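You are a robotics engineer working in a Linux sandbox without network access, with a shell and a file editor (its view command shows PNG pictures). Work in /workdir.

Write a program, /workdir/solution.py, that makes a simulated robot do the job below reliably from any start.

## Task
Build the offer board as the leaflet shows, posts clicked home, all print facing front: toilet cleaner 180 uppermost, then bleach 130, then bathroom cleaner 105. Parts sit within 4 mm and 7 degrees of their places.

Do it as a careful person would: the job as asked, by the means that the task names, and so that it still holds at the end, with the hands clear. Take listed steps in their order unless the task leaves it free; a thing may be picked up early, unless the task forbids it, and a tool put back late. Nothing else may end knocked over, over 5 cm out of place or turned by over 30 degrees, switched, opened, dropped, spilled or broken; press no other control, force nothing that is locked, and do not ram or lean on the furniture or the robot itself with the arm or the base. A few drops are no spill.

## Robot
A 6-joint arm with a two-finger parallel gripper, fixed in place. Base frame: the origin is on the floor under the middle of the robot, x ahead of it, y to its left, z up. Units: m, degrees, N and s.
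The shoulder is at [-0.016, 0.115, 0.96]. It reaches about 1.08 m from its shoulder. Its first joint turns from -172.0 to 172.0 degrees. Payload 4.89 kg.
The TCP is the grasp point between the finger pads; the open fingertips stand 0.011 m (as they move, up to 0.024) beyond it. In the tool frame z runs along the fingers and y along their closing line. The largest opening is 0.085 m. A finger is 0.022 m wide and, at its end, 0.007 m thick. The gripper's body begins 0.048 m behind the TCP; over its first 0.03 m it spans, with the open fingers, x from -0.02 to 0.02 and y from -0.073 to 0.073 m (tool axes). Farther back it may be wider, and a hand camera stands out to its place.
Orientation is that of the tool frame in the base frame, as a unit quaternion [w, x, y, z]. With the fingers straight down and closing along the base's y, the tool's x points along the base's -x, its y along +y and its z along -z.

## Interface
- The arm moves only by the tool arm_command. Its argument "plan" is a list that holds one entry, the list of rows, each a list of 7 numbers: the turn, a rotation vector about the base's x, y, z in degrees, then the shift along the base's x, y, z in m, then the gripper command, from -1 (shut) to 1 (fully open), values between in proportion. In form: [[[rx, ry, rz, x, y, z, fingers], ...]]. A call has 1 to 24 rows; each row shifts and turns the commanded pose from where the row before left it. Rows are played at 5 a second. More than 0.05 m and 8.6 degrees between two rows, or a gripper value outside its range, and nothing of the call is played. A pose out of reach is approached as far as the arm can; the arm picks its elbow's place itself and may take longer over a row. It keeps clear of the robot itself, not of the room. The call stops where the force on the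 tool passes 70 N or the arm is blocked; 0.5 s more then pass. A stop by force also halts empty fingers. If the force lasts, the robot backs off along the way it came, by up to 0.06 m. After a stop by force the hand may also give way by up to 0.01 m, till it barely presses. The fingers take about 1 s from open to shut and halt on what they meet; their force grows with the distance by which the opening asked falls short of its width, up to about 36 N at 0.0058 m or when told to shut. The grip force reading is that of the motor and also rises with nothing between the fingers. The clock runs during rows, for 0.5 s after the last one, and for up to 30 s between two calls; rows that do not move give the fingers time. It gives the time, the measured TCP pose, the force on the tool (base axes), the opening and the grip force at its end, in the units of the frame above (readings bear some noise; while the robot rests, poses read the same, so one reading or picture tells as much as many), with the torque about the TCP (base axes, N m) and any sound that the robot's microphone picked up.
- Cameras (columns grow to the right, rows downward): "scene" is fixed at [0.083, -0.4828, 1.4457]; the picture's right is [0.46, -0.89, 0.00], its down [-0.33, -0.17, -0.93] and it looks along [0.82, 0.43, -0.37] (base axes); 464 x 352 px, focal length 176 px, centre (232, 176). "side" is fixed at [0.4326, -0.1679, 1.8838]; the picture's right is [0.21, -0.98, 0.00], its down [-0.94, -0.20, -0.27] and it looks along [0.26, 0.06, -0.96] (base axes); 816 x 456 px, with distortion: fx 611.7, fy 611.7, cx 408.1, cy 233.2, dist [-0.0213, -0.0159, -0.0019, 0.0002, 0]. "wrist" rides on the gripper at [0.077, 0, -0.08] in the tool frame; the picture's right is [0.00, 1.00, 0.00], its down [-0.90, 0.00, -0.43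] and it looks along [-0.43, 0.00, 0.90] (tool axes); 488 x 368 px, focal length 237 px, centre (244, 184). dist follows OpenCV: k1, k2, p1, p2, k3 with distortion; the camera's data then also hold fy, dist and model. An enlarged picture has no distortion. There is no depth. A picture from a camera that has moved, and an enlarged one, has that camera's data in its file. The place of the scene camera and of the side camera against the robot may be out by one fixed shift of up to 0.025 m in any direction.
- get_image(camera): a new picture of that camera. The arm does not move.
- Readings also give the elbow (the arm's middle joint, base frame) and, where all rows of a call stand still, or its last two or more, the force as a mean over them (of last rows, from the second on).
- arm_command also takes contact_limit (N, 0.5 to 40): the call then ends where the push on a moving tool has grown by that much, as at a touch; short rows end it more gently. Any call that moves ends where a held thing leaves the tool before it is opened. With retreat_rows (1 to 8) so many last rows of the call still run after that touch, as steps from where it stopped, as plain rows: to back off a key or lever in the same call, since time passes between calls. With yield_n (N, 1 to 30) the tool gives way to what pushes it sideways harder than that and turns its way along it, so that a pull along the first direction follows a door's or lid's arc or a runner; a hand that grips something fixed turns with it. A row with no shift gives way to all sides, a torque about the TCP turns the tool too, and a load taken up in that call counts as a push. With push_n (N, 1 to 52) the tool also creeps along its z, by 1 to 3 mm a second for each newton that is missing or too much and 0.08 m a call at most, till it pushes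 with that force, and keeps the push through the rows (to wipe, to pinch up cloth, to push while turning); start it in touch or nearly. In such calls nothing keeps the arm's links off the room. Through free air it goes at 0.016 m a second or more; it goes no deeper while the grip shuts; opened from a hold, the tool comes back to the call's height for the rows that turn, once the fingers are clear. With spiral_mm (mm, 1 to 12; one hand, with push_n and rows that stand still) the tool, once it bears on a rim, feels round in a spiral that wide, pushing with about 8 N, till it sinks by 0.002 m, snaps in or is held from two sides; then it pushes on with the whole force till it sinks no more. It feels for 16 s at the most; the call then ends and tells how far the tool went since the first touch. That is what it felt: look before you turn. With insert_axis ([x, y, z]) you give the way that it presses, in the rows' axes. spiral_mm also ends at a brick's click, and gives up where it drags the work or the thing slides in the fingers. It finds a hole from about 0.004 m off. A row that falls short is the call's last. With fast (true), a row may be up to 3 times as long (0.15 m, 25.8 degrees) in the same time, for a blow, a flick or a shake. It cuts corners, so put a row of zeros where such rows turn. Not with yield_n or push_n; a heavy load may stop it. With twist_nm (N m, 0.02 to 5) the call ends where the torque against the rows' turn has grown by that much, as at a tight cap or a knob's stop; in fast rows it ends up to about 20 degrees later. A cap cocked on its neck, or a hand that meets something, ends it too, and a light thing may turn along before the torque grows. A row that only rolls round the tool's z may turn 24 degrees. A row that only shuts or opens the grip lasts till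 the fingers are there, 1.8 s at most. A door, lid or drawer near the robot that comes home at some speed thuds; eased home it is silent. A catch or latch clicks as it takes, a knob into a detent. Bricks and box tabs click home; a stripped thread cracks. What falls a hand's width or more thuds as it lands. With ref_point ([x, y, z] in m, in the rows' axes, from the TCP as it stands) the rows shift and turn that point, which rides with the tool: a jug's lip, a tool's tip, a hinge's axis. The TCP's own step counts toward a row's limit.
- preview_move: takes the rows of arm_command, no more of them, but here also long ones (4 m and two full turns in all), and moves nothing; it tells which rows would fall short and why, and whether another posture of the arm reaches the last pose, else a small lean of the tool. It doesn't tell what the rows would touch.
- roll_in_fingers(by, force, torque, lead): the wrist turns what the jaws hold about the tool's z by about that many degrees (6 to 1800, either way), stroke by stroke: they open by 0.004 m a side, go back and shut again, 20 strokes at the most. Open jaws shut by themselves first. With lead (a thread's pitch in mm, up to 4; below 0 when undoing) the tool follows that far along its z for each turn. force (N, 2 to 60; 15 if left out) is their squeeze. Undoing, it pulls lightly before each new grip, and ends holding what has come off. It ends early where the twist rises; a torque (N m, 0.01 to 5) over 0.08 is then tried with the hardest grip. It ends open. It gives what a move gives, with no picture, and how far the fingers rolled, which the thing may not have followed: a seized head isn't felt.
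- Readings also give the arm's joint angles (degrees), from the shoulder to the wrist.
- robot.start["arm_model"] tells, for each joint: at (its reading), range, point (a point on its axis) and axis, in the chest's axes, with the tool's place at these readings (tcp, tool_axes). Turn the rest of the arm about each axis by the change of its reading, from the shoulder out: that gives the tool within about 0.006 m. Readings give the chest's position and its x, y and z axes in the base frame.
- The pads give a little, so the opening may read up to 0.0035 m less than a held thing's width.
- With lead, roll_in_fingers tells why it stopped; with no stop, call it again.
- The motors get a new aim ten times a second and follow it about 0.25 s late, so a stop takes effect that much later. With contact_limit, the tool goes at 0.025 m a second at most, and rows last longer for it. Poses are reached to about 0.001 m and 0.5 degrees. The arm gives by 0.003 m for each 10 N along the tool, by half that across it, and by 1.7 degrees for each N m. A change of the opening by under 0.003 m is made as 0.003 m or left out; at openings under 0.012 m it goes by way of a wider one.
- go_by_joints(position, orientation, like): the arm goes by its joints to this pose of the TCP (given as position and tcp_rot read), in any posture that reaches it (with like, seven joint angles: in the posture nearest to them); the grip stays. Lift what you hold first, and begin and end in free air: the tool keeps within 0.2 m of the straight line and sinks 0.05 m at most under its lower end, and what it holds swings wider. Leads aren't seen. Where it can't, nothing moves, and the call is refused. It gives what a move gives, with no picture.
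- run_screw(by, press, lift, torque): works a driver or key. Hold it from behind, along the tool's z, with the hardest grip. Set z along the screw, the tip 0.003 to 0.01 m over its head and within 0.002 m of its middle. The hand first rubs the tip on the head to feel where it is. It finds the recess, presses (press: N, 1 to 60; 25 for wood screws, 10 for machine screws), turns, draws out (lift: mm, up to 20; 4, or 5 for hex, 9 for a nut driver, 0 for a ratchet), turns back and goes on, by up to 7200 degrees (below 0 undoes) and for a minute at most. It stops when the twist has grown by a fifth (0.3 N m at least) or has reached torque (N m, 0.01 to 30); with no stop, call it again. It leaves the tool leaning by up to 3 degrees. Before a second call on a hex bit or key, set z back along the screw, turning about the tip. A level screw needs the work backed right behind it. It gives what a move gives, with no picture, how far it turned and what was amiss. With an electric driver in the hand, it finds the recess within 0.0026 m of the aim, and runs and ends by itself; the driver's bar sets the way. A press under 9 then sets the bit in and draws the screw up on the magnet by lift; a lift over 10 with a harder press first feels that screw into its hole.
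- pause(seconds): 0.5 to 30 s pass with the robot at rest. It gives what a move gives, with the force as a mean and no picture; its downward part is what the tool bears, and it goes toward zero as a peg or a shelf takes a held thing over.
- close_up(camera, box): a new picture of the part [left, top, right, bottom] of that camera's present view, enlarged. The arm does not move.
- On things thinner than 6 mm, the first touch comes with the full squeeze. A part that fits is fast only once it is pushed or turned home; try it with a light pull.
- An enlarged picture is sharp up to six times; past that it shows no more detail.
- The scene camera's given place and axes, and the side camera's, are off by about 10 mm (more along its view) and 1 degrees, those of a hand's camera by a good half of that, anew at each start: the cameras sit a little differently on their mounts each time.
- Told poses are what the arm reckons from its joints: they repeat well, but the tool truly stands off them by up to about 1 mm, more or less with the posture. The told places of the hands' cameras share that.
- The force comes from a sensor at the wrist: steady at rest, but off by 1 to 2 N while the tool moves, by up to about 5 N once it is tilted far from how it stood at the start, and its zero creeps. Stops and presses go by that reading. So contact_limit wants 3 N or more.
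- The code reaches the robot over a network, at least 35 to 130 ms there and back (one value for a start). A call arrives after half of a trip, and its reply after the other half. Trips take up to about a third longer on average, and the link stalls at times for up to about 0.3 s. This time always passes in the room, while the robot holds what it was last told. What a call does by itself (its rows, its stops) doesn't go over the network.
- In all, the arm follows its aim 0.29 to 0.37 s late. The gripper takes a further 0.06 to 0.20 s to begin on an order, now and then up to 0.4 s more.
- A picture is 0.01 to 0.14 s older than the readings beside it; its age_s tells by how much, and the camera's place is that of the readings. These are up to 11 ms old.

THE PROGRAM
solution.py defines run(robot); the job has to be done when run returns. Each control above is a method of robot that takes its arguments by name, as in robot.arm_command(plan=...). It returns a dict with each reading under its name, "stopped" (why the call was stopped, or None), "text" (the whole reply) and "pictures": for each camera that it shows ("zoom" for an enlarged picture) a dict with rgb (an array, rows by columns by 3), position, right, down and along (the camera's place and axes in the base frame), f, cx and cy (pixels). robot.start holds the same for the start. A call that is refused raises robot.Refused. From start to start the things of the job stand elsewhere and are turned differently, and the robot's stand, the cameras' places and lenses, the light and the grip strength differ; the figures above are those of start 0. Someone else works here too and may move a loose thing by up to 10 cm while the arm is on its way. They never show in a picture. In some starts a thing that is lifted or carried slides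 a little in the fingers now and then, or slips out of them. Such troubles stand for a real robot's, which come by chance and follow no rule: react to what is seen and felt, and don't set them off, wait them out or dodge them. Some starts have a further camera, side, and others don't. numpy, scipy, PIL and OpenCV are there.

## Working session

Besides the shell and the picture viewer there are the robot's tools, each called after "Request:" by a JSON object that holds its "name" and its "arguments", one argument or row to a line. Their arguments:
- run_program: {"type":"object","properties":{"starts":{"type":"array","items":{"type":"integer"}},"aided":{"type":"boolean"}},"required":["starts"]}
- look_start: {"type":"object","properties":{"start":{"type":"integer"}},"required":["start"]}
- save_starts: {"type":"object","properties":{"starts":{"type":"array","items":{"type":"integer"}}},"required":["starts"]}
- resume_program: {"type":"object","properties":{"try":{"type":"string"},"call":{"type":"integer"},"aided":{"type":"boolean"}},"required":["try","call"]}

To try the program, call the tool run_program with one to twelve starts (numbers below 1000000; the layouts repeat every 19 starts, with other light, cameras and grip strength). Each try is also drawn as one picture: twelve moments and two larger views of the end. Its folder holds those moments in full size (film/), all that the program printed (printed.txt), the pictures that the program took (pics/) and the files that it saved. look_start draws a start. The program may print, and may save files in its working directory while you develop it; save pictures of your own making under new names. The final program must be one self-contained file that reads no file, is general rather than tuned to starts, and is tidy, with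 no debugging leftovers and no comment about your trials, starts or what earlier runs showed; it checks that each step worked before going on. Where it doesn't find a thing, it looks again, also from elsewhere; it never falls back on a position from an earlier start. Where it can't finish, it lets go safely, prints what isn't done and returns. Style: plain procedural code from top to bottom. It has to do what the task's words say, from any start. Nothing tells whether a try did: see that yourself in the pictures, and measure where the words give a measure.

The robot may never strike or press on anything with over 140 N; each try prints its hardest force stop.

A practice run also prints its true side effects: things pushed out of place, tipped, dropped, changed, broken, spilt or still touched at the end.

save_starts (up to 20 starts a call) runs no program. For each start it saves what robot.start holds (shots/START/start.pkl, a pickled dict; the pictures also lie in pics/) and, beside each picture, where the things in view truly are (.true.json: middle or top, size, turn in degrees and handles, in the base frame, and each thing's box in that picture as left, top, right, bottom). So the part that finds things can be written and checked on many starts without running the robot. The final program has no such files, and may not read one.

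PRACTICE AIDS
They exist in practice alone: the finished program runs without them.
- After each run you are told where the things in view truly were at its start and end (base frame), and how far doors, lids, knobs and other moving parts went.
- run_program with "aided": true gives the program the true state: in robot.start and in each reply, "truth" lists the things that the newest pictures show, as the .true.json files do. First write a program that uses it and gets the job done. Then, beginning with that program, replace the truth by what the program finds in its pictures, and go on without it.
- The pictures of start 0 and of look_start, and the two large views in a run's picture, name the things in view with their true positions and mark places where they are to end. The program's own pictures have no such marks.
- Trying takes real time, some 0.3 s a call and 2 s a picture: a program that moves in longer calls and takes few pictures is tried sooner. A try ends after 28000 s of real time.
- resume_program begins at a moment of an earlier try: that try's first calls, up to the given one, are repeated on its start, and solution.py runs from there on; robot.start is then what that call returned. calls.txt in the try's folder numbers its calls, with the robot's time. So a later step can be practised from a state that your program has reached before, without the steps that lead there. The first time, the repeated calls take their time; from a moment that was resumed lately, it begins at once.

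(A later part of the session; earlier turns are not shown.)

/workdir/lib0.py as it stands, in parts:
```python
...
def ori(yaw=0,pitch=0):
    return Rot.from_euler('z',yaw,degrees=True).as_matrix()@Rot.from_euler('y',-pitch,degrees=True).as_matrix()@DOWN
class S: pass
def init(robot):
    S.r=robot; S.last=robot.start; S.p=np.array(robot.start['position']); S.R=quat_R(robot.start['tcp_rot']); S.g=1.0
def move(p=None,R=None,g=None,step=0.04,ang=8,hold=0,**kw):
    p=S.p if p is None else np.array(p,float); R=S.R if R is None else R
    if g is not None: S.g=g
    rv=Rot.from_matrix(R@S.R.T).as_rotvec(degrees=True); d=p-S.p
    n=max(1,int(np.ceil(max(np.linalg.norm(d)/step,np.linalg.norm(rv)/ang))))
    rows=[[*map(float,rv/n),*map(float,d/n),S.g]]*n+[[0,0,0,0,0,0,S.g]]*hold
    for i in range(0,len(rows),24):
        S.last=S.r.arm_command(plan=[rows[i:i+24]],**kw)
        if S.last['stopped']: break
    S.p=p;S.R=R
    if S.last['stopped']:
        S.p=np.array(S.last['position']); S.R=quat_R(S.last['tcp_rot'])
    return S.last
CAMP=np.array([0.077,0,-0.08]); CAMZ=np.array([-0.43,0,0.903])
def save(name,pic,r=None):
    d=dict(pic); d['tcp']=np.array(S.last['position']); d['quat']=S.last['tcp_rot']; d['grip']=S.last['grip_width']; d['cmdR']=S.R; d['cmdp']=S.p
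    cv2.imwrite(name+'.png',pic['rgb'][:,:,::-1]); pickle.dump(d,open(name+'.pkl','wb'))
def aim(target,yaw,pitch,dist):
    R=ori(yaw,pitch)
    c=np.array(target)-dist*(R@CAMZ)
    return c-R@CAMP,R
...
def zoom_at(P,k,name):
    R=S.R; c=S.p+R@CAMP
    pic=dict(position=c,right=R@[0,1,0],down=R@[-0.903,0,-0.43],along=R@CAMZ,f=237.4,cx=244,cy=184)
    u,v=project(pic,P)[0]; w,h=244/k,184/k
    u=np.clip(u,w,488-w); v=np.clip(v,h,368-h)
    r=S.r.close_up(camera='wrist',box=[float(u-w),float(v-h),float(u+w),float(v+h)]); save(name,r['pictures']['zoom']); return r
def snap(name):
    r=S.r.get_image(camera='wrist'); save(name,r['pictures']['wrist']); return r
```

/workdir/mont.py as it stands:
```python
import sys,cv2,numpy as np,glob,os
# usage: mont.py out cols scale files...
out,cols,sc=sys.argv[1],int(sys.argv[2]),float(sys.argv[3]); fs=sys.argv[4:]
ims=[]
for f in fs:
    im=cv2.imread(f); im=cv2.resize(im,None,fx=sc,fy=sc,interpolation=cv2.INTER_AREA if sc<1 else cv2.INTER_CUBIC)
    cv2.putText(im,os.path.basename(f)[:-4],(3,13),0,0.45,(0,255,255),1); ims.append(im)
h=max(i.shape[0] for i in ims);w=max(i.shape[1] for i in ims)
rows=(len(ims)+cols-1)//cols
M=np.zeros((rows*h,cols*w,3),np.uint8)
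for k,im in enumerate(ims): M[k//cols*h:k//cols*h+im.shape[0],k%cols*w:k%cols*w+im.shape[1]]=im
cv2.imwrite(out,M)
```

View /workdir/view/a.png

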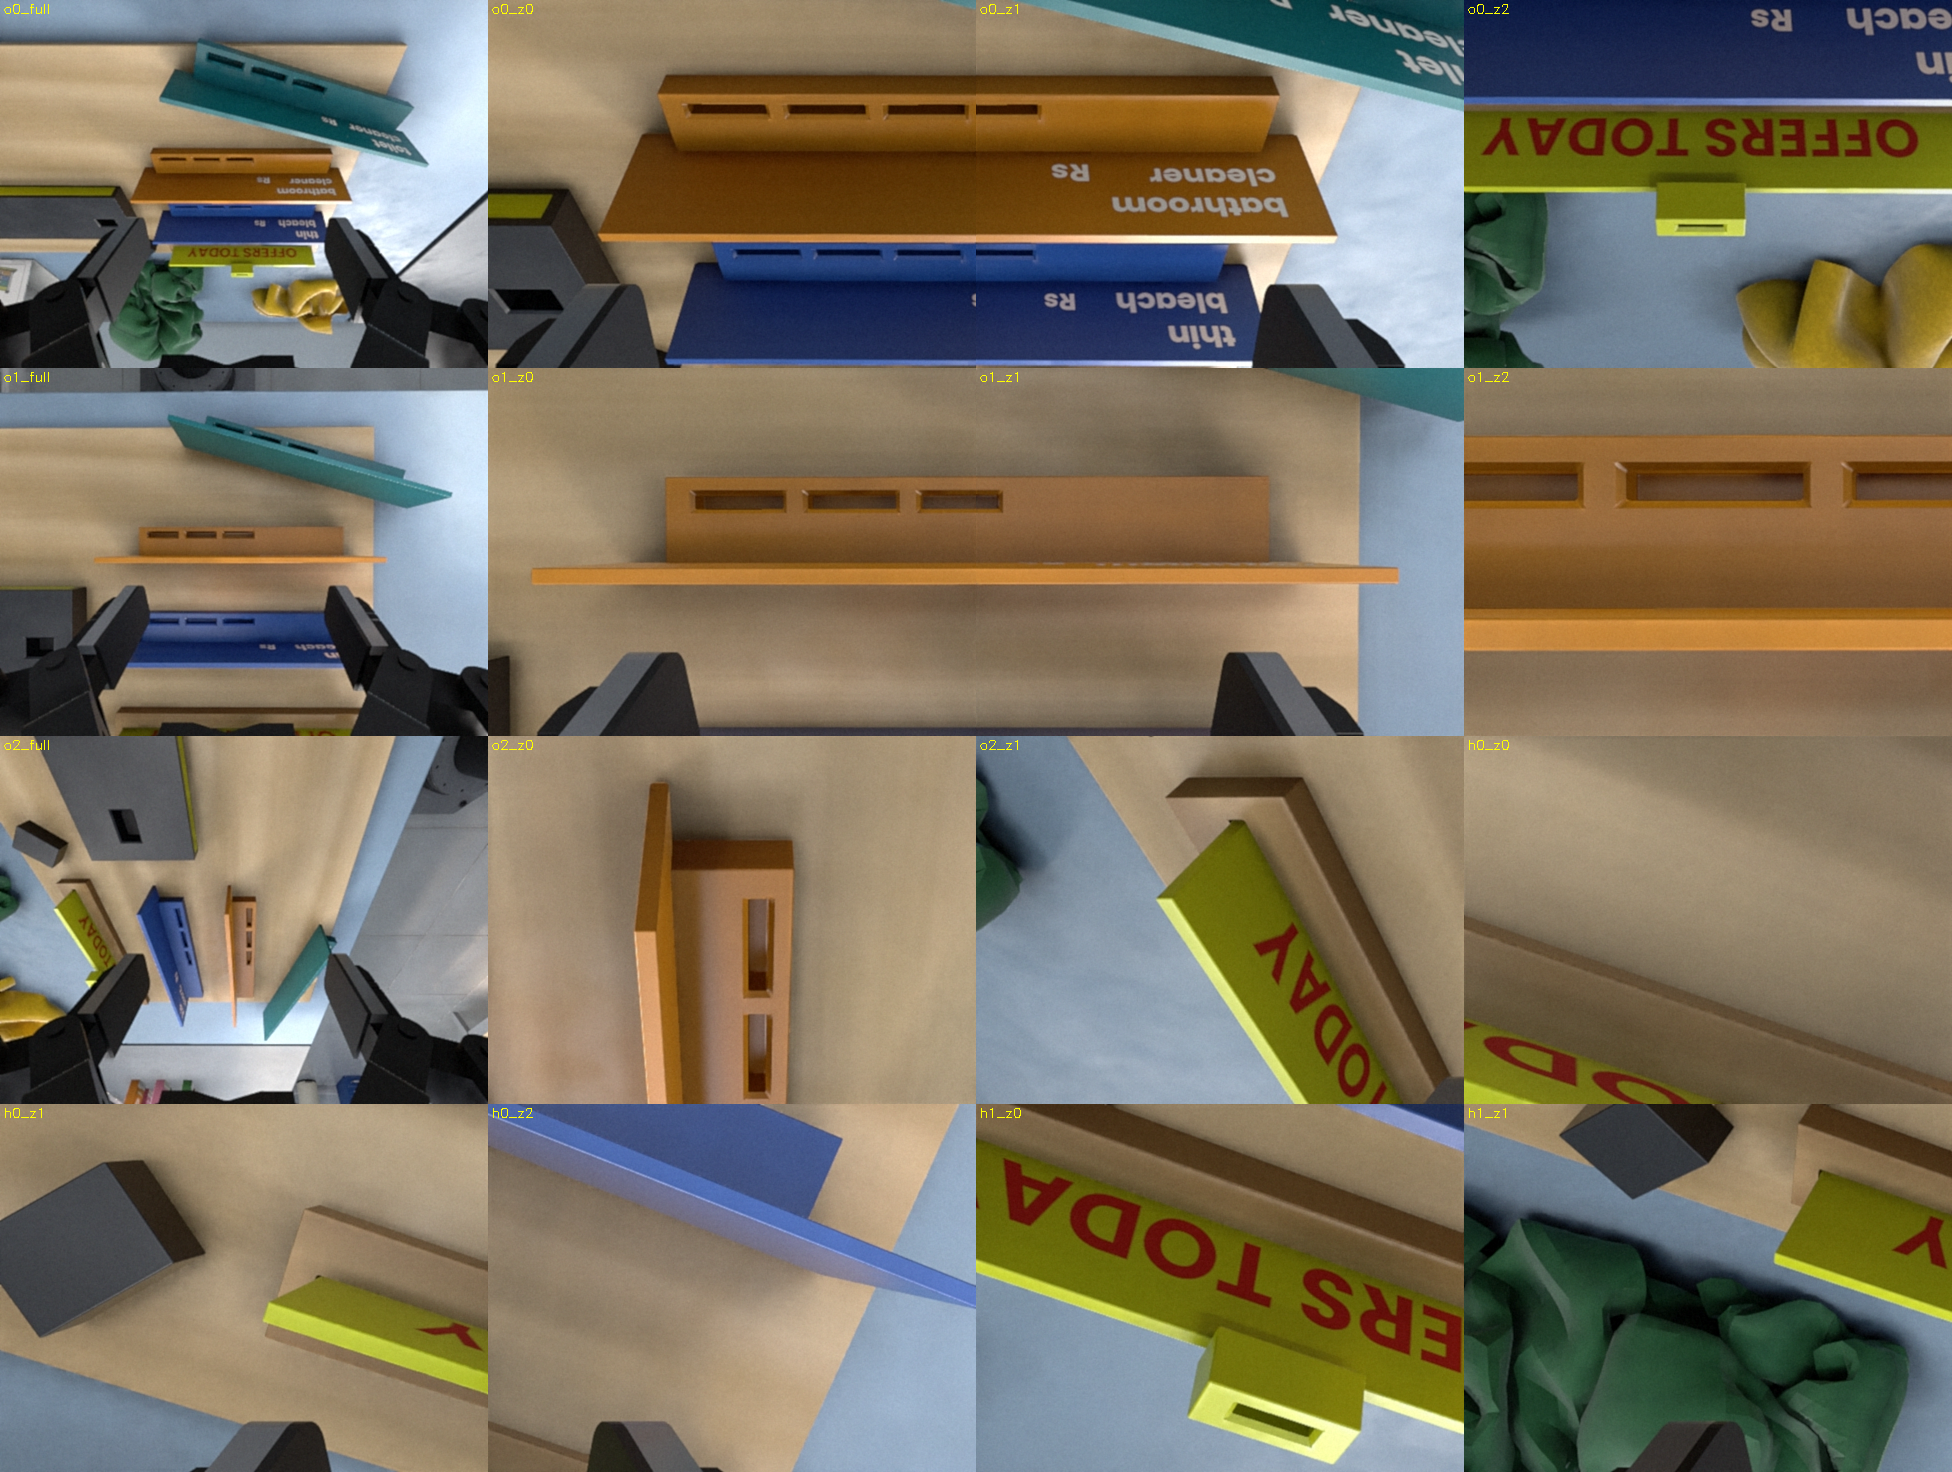

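View /workdir/view/b.png

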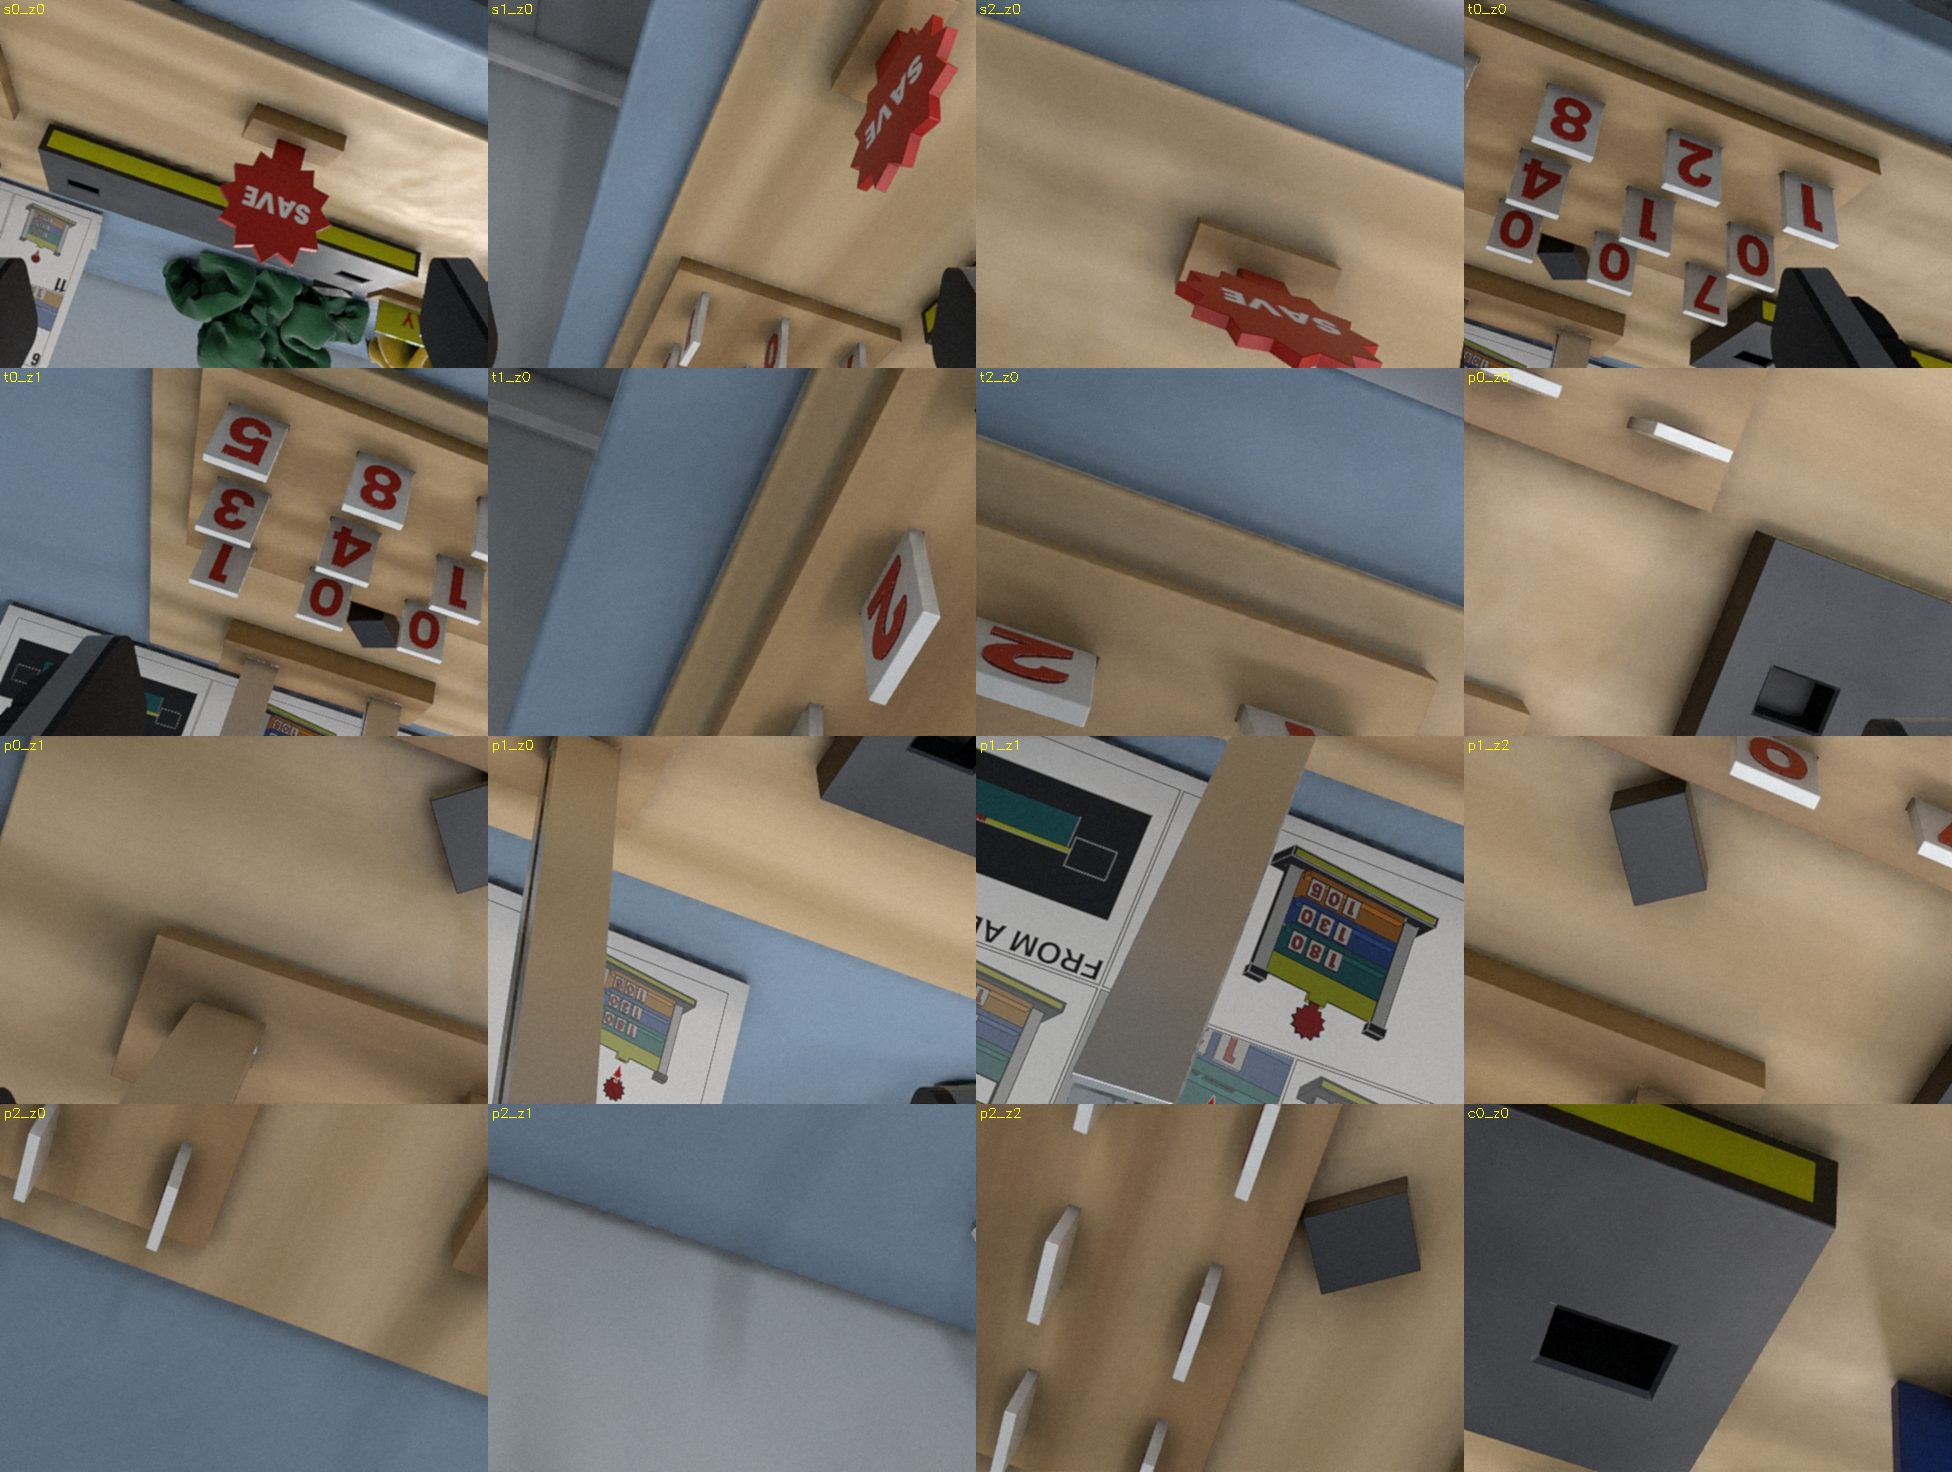

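```bash
cd /workdir; python3 - <<'E'
import re
s=open('lib0.py').read()
s=s.replace("""    for i in range(0,len(rows),24):
        S.last=S.r.arm_command(plan=[rows[i:i+24]],**kw)
        if S.last['stopped']: break
    S.p=p;S.R=R
    if S.last['stopped']:
""","""    for i in range(0,len(rows),24):
        S.last=S.r.arm_command(plan=[rows[i:i+24]],**kw)
        if not S.last['text'].startswith('t:'): print('TEXT',S.last['text'].split('\\nposition')[0])
        if S.last['stopped']: break
    S.p=p;S.R=R
    if S.last['stopped'] or np.linalg.norm(p-S.last['position'])>0.004:
        print('resync',p,S.last['text'])
""")
open('lib0.py','w').write(s)
E
cat lib0.py > solution.py; cat >> solution.py <<'E'
def view(name,T,yaw,pitch,dist,zs):
    p,R=aim(T,yaw,pitch,dist)
    move([S.p[0],S.p[1],max(S.p[2],1.03)]); move([p[0],p[1],max(p[2],1.03)],R); r=move(p,R,hold=3)
    print(name,p.round(3),r['stopped'])
    snap(name+'_full')
    for j,(P,k) in enumerate(zs): zoom_at(np.array(P),k,f'{name}_z{j}')
def run(robot):
    init(robot)
    move([0.6,0.1,1.0])
    for i in range(6):
        r=robot.arm_command(plan=[[[0,0,0,0,0,0,1]]]); print(r['position'],r['tcp_rot'])
    for i in range(4):
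        r=robot.arm_command(plan=[[[0,0,0,0.0003,0,0,1]]]); print(r['position'],r['tcp_rot'])
    for i in range(4):
        r=robot.arm_command(plan=[[[0,0,0,-0.0003,0,0,1]]]); print(r['position'],r['tcp_rot'])
    print(robot.preview_move(plan=[[[0,0,0,0.3,0,0,1],[0,0,0,0.1,0,0,1]]]))
    H=np.array([0.842,0.183,0.777])
    view('h0',H,0,-5,0.2,[(H+[0,0,0.025],6),(H+[0,-0.1,0],4),(H+[0,0.1,0],4)])
    view('h1',H,-90,-20,0.2,[(H+[0,0,0.025],6),(H+[0,-0.1,0],4),(H+[0,0.1,0],4)])
    St=np.array([0.612,-0.102,0.788])
    view('s0',St,0,35,0.22,[(St,2.2)])
    view('s1',St,-90,10,0.22,[(St,2.5)])
    view('s2',St,0,-25,0.2,[(St,3)])
    T=np.array([0.645,-0.374,0.775])
    view('t0',T,0,20,0.26,[(T+[0,0.06,0],2.5),(T+[0,-0.06,0],2.5)])
    view('t1',T+[-0.048,0.087,0],-90,0,0.2,[(T+[-0.048,0.087,0],4)])
    view('t2',T+[-0.048,0.087,0],0,-25,0.18,[(T+[-0.048,0.087,0],4)])
    P=np.array([0.83,-0.37,0.97])
    view('p1',P,0,10,0.22,[(P+[0,0.045,0],4),(P+[0,-0.045,0],4),(P+[0,0.045,-0.2],5)])
    view('p2',P,-40,10,0.2,[(P+[0,0.045,0],4),(P+[0,-0.045,0],4),(P+[0,0.045,-0.2],5)])
    C=np.array([0.85,0.029,0.757])
    view('c0',C,0,10,0.2,[(C,4)])
    move([0.7,0.03,1.0],ori(0,0))
    r=move([1.0,0.03,1.0]); print(r['text'])
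    r=robot.arm_command(plan=[[[0,0,0,-0.05,0,0,1]]]); print(r['text'])
    for g in [0.5,0,-0.5,-0.7,-0.75,-0.8,-0.9,-1]:
        r=robot.arm_command(plan=[[[0,0,0,0,0,0,g]]*2]); print(g,r['grip_width'],r['gripper_force'],r['t']); S.last=r; snap(f'g{g}')
E
```

```text
(no output)
```

Request:
{"name": "run_program", "arguments": {
  "starts": [0]
}}

```text
start 0: the program ran to its end; ended at 108 s after 99 calls; force stops 0; side effects: none; picture: runs/006_start0/film.png
truly, at the start (base frame, m): orange offer panel middle [0.672, 0.183, 0.774], turned -90.0 degrees; figure one tile middle [0.645, -0.345, 0.771], turned -90.0 degrees; figure zero tile middle [0.693, -0.403, 0.771], turned -90.0 degrees; figure five tile middle [0.597, -0.461, 0.771], turned -90.0 degrees; blue offer panel middle [0.75, 0.183, 0.774], turned -90.0 degrees; figure one tile middle [0.597, -0.287, 0.771], turned -90.0 degrees; figure three tile middle [0.645, -0.461, 0.771], turned -90.0 degrees; figure zero tile middle [0.693, -0.345, 0.771], turned -90.0 degrees; teal offer panel middle [0.596, 0.237, 0.774], turned -106.0 degrees; figure one tile middle [0.693, -0.461, 0.771], turned -90.0 degrees; figure eight tile middle [0.597, -0.403, 0.771], turned -90.0 degrees; figure zero tile middle [0.645, -0.287, 0.771], turned -90.0 degrees; yellow header panel middle [0.842, 0.183, 0.777], turned -90.0 degrees; post cap middle [0.85, 0.029, 0.757], turned -41.0 degrees; post cap middle [0.733, -0.365, 0.757], turned -144.0 degrees; red star middle [0.612, -0.102, 0.788], turned -90.0 degrees
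truly, at the end (base frame, m): orange offer panel middle [0.672, 0.183, 0.774], turned -90.0 degrees; figure one tile middle [0.645, -0.345, 0.771], turned -90.0 degrees; figure zero tile middle [0.693, -0.403, 0.771], turned -90.0 degrees; figure five tile middle [0.597, -0.461, 0.771], turned -90.0 degrees; blue offer panel middle [0.75, 0.183, 0.774], turned -90.0 degrees; figure one tile middle [0.597, -0.287, 0.771], turned -90.0 degrees; figure three tile middle [0.645, -0.461, 0.771], turned -90.0 degrees; figure zero tile middle [0.693, -0.345, 0.771], turned -90.0 degrees; teal offer panel middle [0.596, 0.237, 0.774], turned -106.0 degrees; figure one tile middle [0.693, -0.461, 0.771], turned -90.0 degrees; figure eight tile middle [0.597, -0.403, 0.771], turned -90.0 degrees; figure zero tile middle [0.645, -0.287, 0.771], turned -90.0 degrees; yellow header panel middle [0.842, 0.183, 0.777], turned -90.0 degrees; post cap middle [0.85, 0.029, 0.757], turned -41.0 degrees; post cap middle [0.733, -0.365, 0.757], turned -144.0 degrees; red star middle [0.612, -0.102, 0.788], turned -90.0 degrees
 shoulder); short by 0.068 m and 0.0 degrees; no clear posture reaches the last pose from here; it does with the tool turned by [0.0, -30.0, 0.0] degrees about the base axes)', 'would fall short': 'row 2 (row 2: joint 3 at its end (1 is at the shoulder); short by 0.068 m and 0.0 degrees; no clear posture reaches the last pose from here; it does with the tool turned by [0.0, -30.0, 0.0] degrees about the base axes)', 'pictures': {}}
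h0 [0.842 0.183 0.878] None
h1 [0.842 0.157 0.875] None
s0 [ 0.53  -0.102  0.875] None
s1 [ 0.612 -0.064  0.902] None
s2 [ 0.646 -0.102  0.883] None
t0 [ 0.559 -0.374  0.909] None
t1 [ 0.597 -0.278  0.876] None
t2 [ 0.632 -0.287  0.85 ] None
p1 [ 0.792 -0.37   1.084] None
p2 [ 0.81  -0.353  1.068] None
c0 [0.824 0.029 0.855] None
resync [1.   0.03 1.  ] t: 93.8
position: [0.9387, 0.0294, 0.9982]
tcp_rot: [0.004, 0.003, 1.0, 0.0]
force: [0.1, -0.4, 0.5]
wrist_torque: [0.06, 0.03, -0.01]
grip_width: 0.0852
gripper_force: 0.1
joint angles: [-6.9, 67.9, 0.0, 4.4, 72.7, 89.9, -6.6]
elbow: [0.452, -0.0399, 1.1198]
out of reach, approached as far as the arm can: row 7 (row 7: joint 3 at its end (1 is at the shoulder); short by 0.025 m and 0.0 degrees)
joints allow a turn about the tool's z of: [180.0, -160.0]
chest position: [0.0, -0.0, 0.96]
chest axes: [[1.0, 0.0, 0.0], [0.0, 1.0, 0.0], [0.0, 0.0, 1.0]]
t: 93.8
position: [0.9387, 0.0294, 0.9982]
tcp_rot: [0.004, 0.003, 1.0, 0.0]
force: [0.1, -0.4, 0.5]
wrist_torque: [0.06, 0.03, -0.01]
grip_width: 0.0852
gripper_force: 0.1
joint angles: [-6.9, 67.9, 0.0, 4.4, 72.7, 89.9, -6.6]
elbow: [0.452, -0.0399, 1.1198]
out of reach, approached as far as the arm can: row 7 (row 7: joint 3 at its end (1 is at the shoulder); short by 0.025 m and 0.0 degrees)
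joints allow a turn about the tool's z of: [180.0, -160.0]
chest position: [0.0, -0.0, 0.96]
chest axes: [[1.0, 0.0, 0.0], [0.0, 1.0, 0.0], [0.0, 0.0, 1.0]]
t: 95.0
position: [0.889, 0.0289, 0.9984]
tcp_rot: [0.004, 0.003, 1.0, 0.001]
force: [0.1, -0.4, -0.4]
wrist_torque: [0.08, 0.02, -0.01]
grip_width: 0.0852
gripper_force: 0.1
joint angles: [-7.3, 49.8, 0.0, 39.4, 89.6, 89.9, -7.0]
elbow: [0.383, -0.034, 1.2339]
joints allow a turn about the tool's z of: [180.0, -160.0]
chest position: [-0.0001, -0.0, 0.96]
chest axes: [[1.0, 0.0, 0.0001], [0.0, 1.0, 0.0], [-0.0001, 0.0, 1.0]]
0.5 0.0644 0.1 96.6
0 0.0424 0.0 98.2
-0.5 0.0212 0.2 99.9
-0.7 0.0123 0.0 101.4
-0.75 0.0104 0.0 103.3
-0.8 0.0085 0.0 105.2
-0.9 0.0032 0.0 107.0
-1 0.0 29.0 108.3
```

```bash
cd /workdir/runs/006_start0; head -16 printed.txt | cut -c1-300; python3 ../../mont.py ../../view/a.png 4 1 h0_z?.png h1_z0.png s?_z0.png t[12]_z0.png p[12]_z?.png c0_z0.png; python3 ../../mont.py ../../view/b.png 4 1 g*.png
```

```text
[0.6, 0.1, 0.9996] [0.0, 0.0, 1.0, 0.0]
[0.6, 0.1, 0.9996] [0.0, 0.0, 1.0, 0.0]
[0.6, 0.0999, 0.9995] [0.0, 0.0, 1.0, 0.0]
[0.6, 0.1, 0.9996] [0.0, 0.0, 1.0, 0.0]
[0.6, 0.1, 0.9995] [0.0, 0.0, 1.0, 0.0]
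[0.6, 0.1, 0.9996] [0.0, 0.0, 1.0, 0.0]
[0.6, 0.1, 0.9996] [0.0, 0.0, 1.0, 0.0]
[0.6, 0.0999, 0.9996] [0.0, 0.0, 1.0, 0.0]
[0.6015, 0.0994, 0.9997] [0.0, 0.0, 1.0, 0.0]
[0.6013, 0.0995, 0.9998] [0.0, 0.0, 1.0, 0.0]
[0.6013, 0.0995, 0.9998] [0.0, 0.0, 1.0, 0.0]
[0.6013, 0.0995, 0.9998] [0.0, 0.0, 1.0, 0.0]
[0.6001, 0.0991, 0.9997] [0.0, 0.0, 1.0, 0.0]
[0.6002, 0.0992, 0.9998] [0.0, 0.0, 1.0, 0.0]
{'stopped': None, 'text': 'would fall short: row 2 (row 2: joint 3 at its end (1 is at the shoulder); short by 0.068 m and 0.0 degrees; no clear posture reaches the last pose from here; it does with the tool turned by [0.0, -30.0, 0.0] degrees about the base axes)', 'would fall short': 'row 2 (row 2
h0 [0.842 0.183 0.878] None
```

View /workdir/view/a.png

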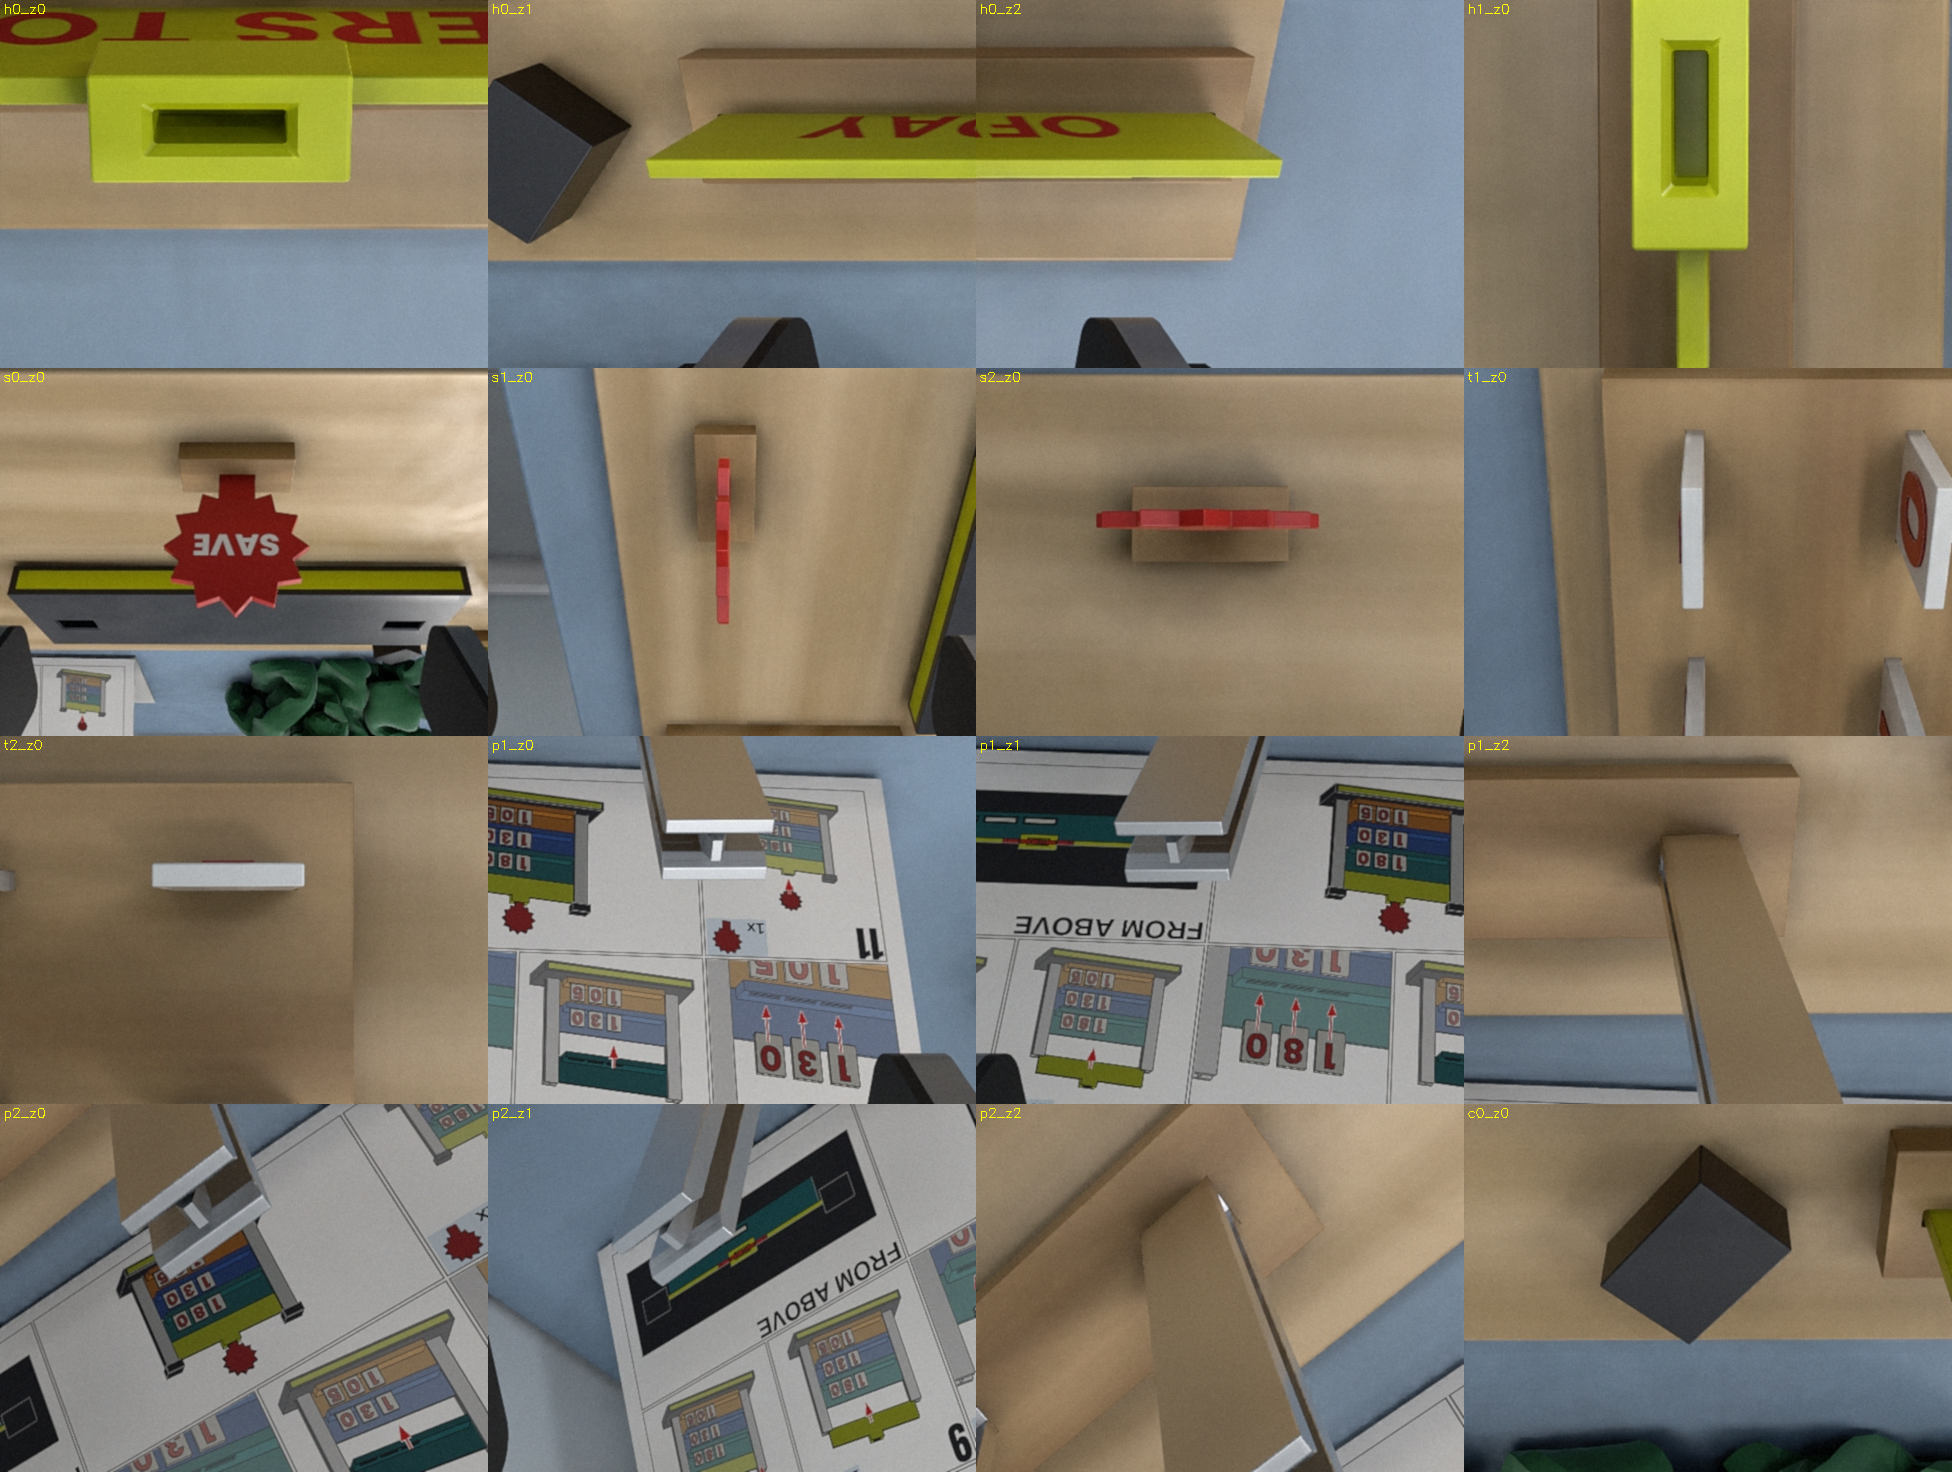

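View /workdir/view/b.png

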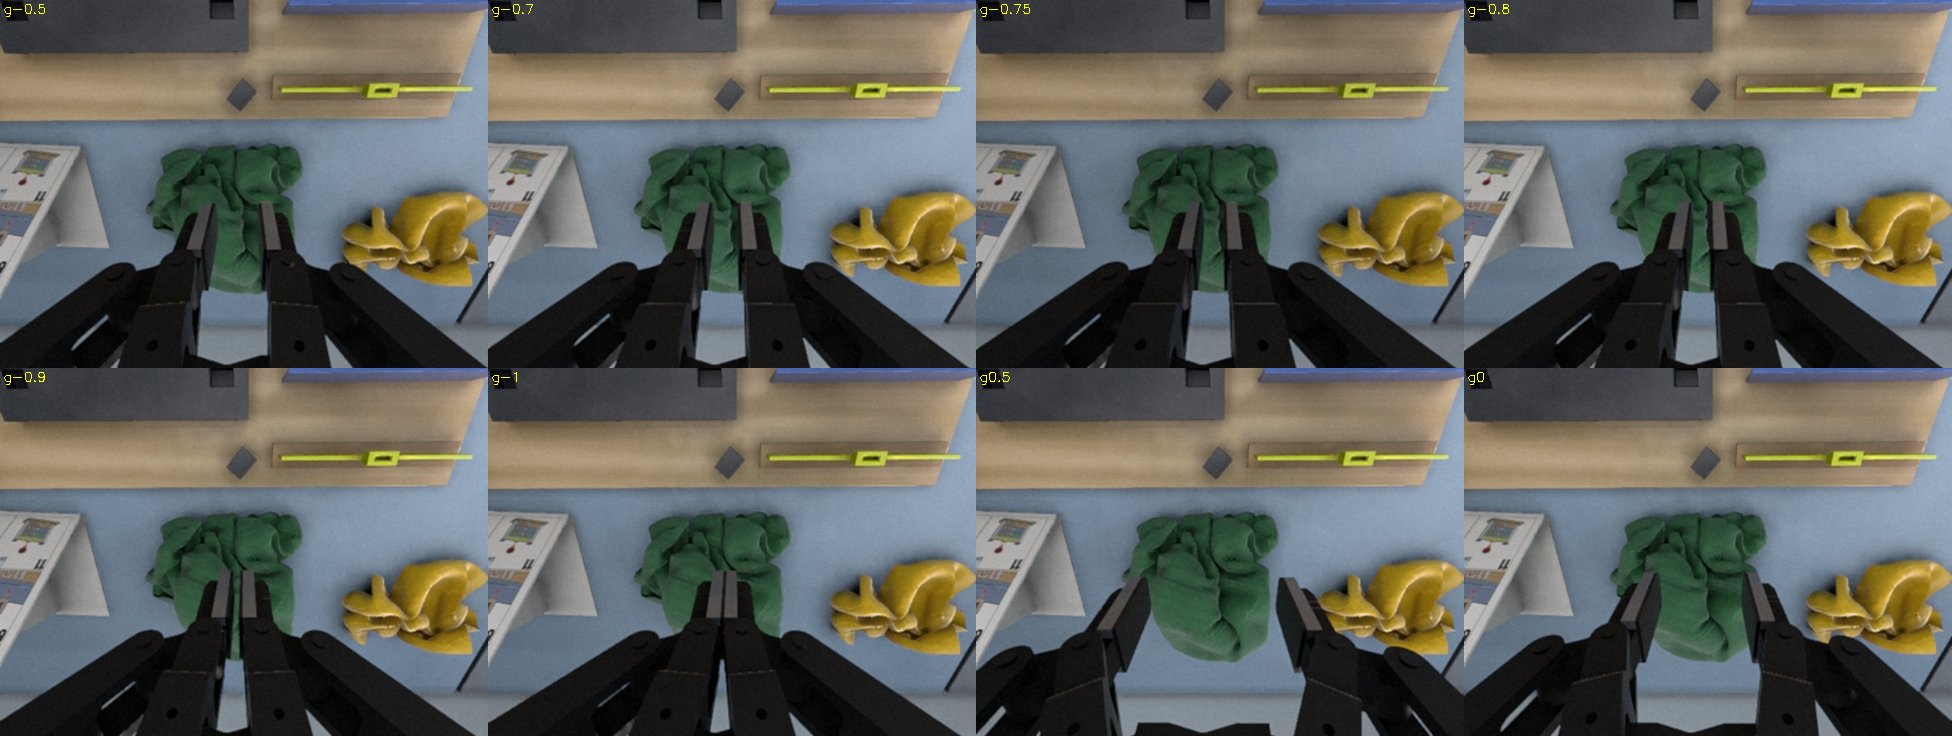

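```bash
cd /workdir; cat > meas.py <<'E'
import numpy as np, cv2, pickle, glob
from scipy.spatial.transform import Rotation as Rot
from scipy.optimize import least_squares
from scipy.ndimage import map_coordinates, gaussian_filter1d
def load(f): return pickle.load(open(f,'rb'))
def cam(pic,d):
    R=np.c_[pic['right'],pic['down'],pic['along']]
    U,_,V=np.linalg.svd(R); R=U@V
    return pic['position']+R@d[:3], R@Rot.from_rotvec(d[3:6]).as_matrix()
def proj(pic,d,P):
    C,R=cam(pic,d); q=(P-C)@R; f=pic['f']*(1+(d[6] if len(d)>6 else 0))
    return np.stack([pic['cx']+f*q[...,0]/q[...,2]-0.5,pic['cy']+f*q[...,1]/q[...,2]-0.5],-1)
def ray(pic,d,uv):
    C,R=cam(pic,d); f=pic['f']*(1+(d[6] if len(d)>6 else 0))
    return C,R@np.array([(uv[0]+.5-pic['cx'])/f,(uv[1]+.5-pic['cy'])/f,1])
def onplane(pic,d,uv,ax,val):
    C,r=ray(pic,d,uv); return C+r*(val-C[ax])/r[ax]
def tri(d,obs):
    A=np.zeros((3,3));b=np.zeros(3)
    for pic,uv in obs:
        C,r=ray(pic,d,uv); r/=np.linalg.norm(r); M=np.eye(3)-np.outer(r,r); A+=M;b+=M@C
    return np.linalg.solve(A,b)
def rect(x0,x1,y0,y1,z):
    p=[(x0,y0,z),(x1,y0,z),(x1,y1,z),(x0,y1,z)]
    return [(p[i],p[(i+1)%4]) for i in range(4)]
def find(pic,d,segs,r,step=8):
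    img=pic['rgb'].astype(np.float32); out=[]
    for k,(a,b) in enumerate(segs):
        C,R=cam(pic,d)
        if ((np.array([a,b])-C)@R[:,2]).min()<0.02: continue
        ua,ub=proj(pic,d,np.array([a,b])); L=np.linalg.norm(ub-ua)
        if L<6: continue
        n=int(min(L/step,300))+2; ts=(np.arange(n)+1)/(n+1)
        P=a+np.outer(ts,b-a); uv=proj(pic,d,P); t=(ub-ua)/L; nr=np.array([-t[1],t[0]])
        ok=(uv>r+3).all(1)&(uv<np.array(img.shape[1::-1])-r-4).all(1)
        if not ok.any(): continue
        s=np.arange(-r-2,r+2.01,0.5)
        g=uv[ok,None,None]+s[None,:,None,None]*nr+np.arange(-2,3)[None,None,:,None]*t
        pr=np.stack([map_coordinates(img[...,c],[g[...,1],g[...,0]],order=1).mean(2) for c in range(3)],-1)
        G=np.linalg.norm(gaussian_filter1d(pr,1.5,axis=1,order=1),axis=2)*2
        i=G[:,3:-3].argmax(1)+3; j=np.arange(len(i)); den=G[j,i-1]-2*G[j,i]+G[j,i+1]
        good=(G[j,i]>3)&(den<0)&(G[j,i]>=G[j,i-1])&(G[j,i]>=G[j,i+1])
        off=s[i]+0.25*(G[j,i-1]-G[j,i+1])/np.minimum(den,-1e-9)
        for tt,u,o in zip(ts[ok][good],uv[ok][good],off[good]): out.append((k,tt,*(u+o*nr),*nr))
    return np.array(out).reshape(-1,6)
def fit(pics,model,x0,getd,radii=(20,10,5,3,2),sel=None):
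    x=np.array(x0,float)
    for r in radii:
        segs=np.array(model(x)); M=[find(p,getd(x),segs,r) for p in pics]
        if sel: M=[m[[sel(i,int(k)) for k in m[:,0]]] if len(m) else m for i,m in enumerate(M)]
        def res(x,split=False):
            segs=np.array(model(x)); o=[]
            for p,m in zip(pics,M):
                k=m[:,0].astype(int); P=segs[k,0]+m[:,1:2]*(segs[k,1]-segs[k,0])
                o.append(((proj(p,getd(x),P)-m[:,2:4])*m[:,4:6]).sum(1))
            return o if split else np.concatenate(o)
        x=least_squares(res,x,loss='cauchy',f_scale=max(r/5,0.5),x_scale=1e-3).x
    return x,res(x,True)
def draw(pic,d,segs,k=2):
    im=cv2.resize(pic['rgb'][:,:,::-1],None,fx=k,fy=k,interpolation=cv2.INTER_CUBIC)
    for a,b in np.array(segs):
        u=((proj(pic,d,np.array([a,b]))+.5)*k-.5)*16
        if np.abs(u).max()<1e6: cv2.line(im,tuple(map(int,u[0])),tuple(map(int,u[1])),(255,0,255),1,cv2.LINE_AA,4)
    return im
def sheet(ims,cols,f):
    while len(ims)%cols: ims=ims+[ims[0]*0]
    cv2.imwrite(f,np.vstack([np.hstack(ims[i:i+cols]) for i in range(0,len(ims),cols)]))
E
cat > /tmp/c.py <<'E'
import sys; sys.path.insert(0,'/workdir')
from meas import *
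D='/workdir/runs/004_start0/'
L=lambda n: load(D+n+'.pkl')
z=np.zeros(6)
for uv0,uv4 in [((341,155),(210,61)),((141,155),(212,287)),((332,209),(286,61)),((149,209),(282,287))]:
    print(tri(z,[(L('b0_full'),uv0),(L('b4_full'),uv4)]))
def model(x):
    cx,cy,cz,yaw,w,l=x[:6]
    s=np.array(rect(-w/2,w/2,-l/2,l/2,0))
    return s@Rot.from_euler('z',yaw).as_matrix().T+[cx,cy,cz]
pics=[L(f'b{i}_full') for i in range(9)]
x,r=fit(pics,model,[0.752,-0.102,0.767,0,0.09,0.28]+[0]*6,lambda x:x[6:],radii=(8,5,3,2),sel=lambda i,k:k!=3)
print(x.round(4))
pics=[L(f'b{i}_{s}') for i in range(9) for s in ('L','R')]
for n in (6,7):
    x2,r=fit(pics,model,list(x)+[0]*(n-6),lambda x:x[6:],radii=(5,3,2))
    print(x2.round(5),np.degrees(x2[9:12]),[f'{np.median(np.abs(a)):.2f}' for a in r])
    if n==6: np.save('/workdir/cal0.npy',x2)
E
python3 /tmp/c.py
```

```text
[0.70767103 0.04471009 0.75735639]
[ 0.70641731 -0.24307242  0.75865457]
[0.80172977 0.04822233 0.75083218]
[ 0.80331895 -0.25187487  0.74505878]
[ 1.1756e+00 -1.0140e-01  7.6880e-01  1.9000e-03 -7.4920e-01  2.8040e-01
  4.5000e-03  6.0000e-03  1.4000e-03 -5.7000e-03 -7.0000e-03  1.0000e-04]
[ 1.427519e+01  1.686900e-01  7.757900e-01  2.888000e-02 -2.692409e+01
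 -1.000000e-05 -5.450000e-03 -4.680000e-03 -6.878000e-02 -3.761000e-02
  1.728000e-02 -5.838000e-02] [-2.15486104  0.98978936 -3.34496349] ['nan', 'nan', 'nan', 'nan', 'nan', 'nan', 'nan', 'nan', 'nan', 'nan', 'nan', '0.00', 'nan', 'nan', 'nan', 'nan', 'nan', 'nan']
[ 1.925125e+01 -7.293400e-01  7.689700e-01  1.300000e-03 -3.689728e+01
 -4.931000e-02  4.450000e-03  5.620000e-03 -4.420000e-03 -7.330000e-03
 -6.870000e-03  5.600000e-04  7.550000e-03] [-0.41979913 -0.39373033  0.03195214] ['nan', 'nan', 'nan', 'nan', 'nan', 'nan', 'nan', 'nan', 'nan', 'nan', 'nan', 'nan', 'nan', 'nan', 'nan', 'nan', 'nan', 'nan']
numpy/_core/fromnumeric.py:3860: RuntimeWarning: Mean of empty slice.
  return _methods._mean(a, axis=axis, dtype=dtype,
numpy/_core/_methods.py:144: RuntimeWarning: invalid value encountered in scalar divide
  ret = ret.dtype.type(ret / rcount)
```

```bash
cd /workdir; sed -i 's/,sel=lambda i,k:k!=3//' /tmp/c.py; cat >> /tmp/c.py <<'E'
x2=np.load('/workdir/cal0.npy')
sheet([draw(p,x2[6:],model(x2),1) for p in pics[:12]],4,'/workdir/view/a.png')
E
python3 /tmp/c.py
```

```text
[0.70767103 0.04471009 0.75735639]
[ 0.70641731 -0.24307242  0.75865457]
[0.80172977 0.04822233 0.75083218]
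[ 0.80331895 -0.25187487  0.74505878]
[ 0.7559 -0.1024  0.7683  0.0044  0.0896  0.2784  0.0045  0.0063  0.0042
 -0.0044 -0.007  -0.0033]
[ 0.75601 -0.10236  0.76964  0.00445  0.09     0.28044  0.00436  0.00625
  0.00107 -0.00554 -0.00655 -0.0028 ] [-0.31716787 -0.37540761 -0.16065743] ['0.56', '0.14', '0.14', '0.25', '0.47', '0.21', '0.77', '0.19', '0.18', '0.15', '0.35', '0.14', '0.13', '0.23', '0.84', '0.63', '0.19', '0.38']
[ 0.75602 -0.10236  0.76965  0.00443  0.09007  0.28065  0.00434  0.00628
  0.00111 -0.00544 -0.00652 -0.00279 -0.001  ] [-0.31155097 -0.37342461 -0.15970769] ['0.54', '0.15', '0.14', '0.26', '0.46', '0.21', '0.77', '0.19', '0.18', '0.15', '0.36', '0.14', '0.13', '0.22', '0.82', '0.62', '0.19', '0.36']
```

```bash
cd /workdir; cat > /tmp/c.py <<'E'
import sys; sys.path.insert(0,'/workdir')
from meas import *
np.set_printoptions(suppress=True,linewidth=150)
x2=np.load('/workdir/cal0.npy'); d=x2[6:]
L=lambda n,r=4: load(glob.glob(f'/workdir/runs/00{r}_start0/'+n+'.pkl')[0])
def ortho(pic,z,c,w,h,res=0.0001,ax=2):
    # picture of a plane; right = -y, up = +x (ax=2) or +z (ax=0)
    u,v=np.meshgrid(np.arange(int(w/res)),np.arange(int(h/res)))
    a=c[0]+h/2-v*res; b=c[1]+w/2-u*res
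    P=np.stack([a,b,a*0+z],-1) if ax==2 else np.stack([a*0+z,b,a],-1)
    uv=proj(pic,d,P).astype(np.float32)
    im=cv2.remap(pic['rgb'][:,:,::-1],uv[...,0],uv[...,1],cv2.INTER_CUBIC)
    im=np.clip(255*(im/np.percentile(im,99.5))**0.7,0,255).astype(np.uint8).copy()
    for k in range(-30,31):
        x=int(round((w/2+k*0.005)/res)); y=int(round((h/2+k*0.005)/res)); l=14 if k%2==0 else 7
        cv2.line(im,(x,0),(x,l),(0,0,255) if k else (0,255,0),1); cv2.line(im,(0,y),(l,y),(0,0,255) if k else (0,255,0),1)
    return im
if __name__=='__main__':
    ims=[ortho(L('b1_L'),0.7696,(0.765,0.008),0.05,0.04),ortho(L('b3_L'),0.7696,(0.765,0.008),0.05,0.04),ortho(L('b1_R'),0.7696,(0.765,-0.212),0.05,0.04),
     ortho(L('o1_z2',5),0.759,(0.665,0.143),0.05,0.04),ortho(L('h1_z0',6),0.804,(0.842,0.183),0.05,0.04),ortho(L('t2_z0',6),0.791,(0.597,-0.287),0.05,0.04)]
    sheet(ims,3,'/workdir/view/a.png')
    for k in (0,1):
        print(tri(d,[(L('p1_z0',6),[(179,85),(285,85)][k]),(L('p2_z0',6),[(122,119),(227,43)][k])]))
E
cp /tmp/c.py /workdir/orth.py; python3 /tmp/c.py
```

```text
[ 0.81352249 -0.33867946  0.96581096]
[ 0.81423985 -0.31488057  0.96480987]
```

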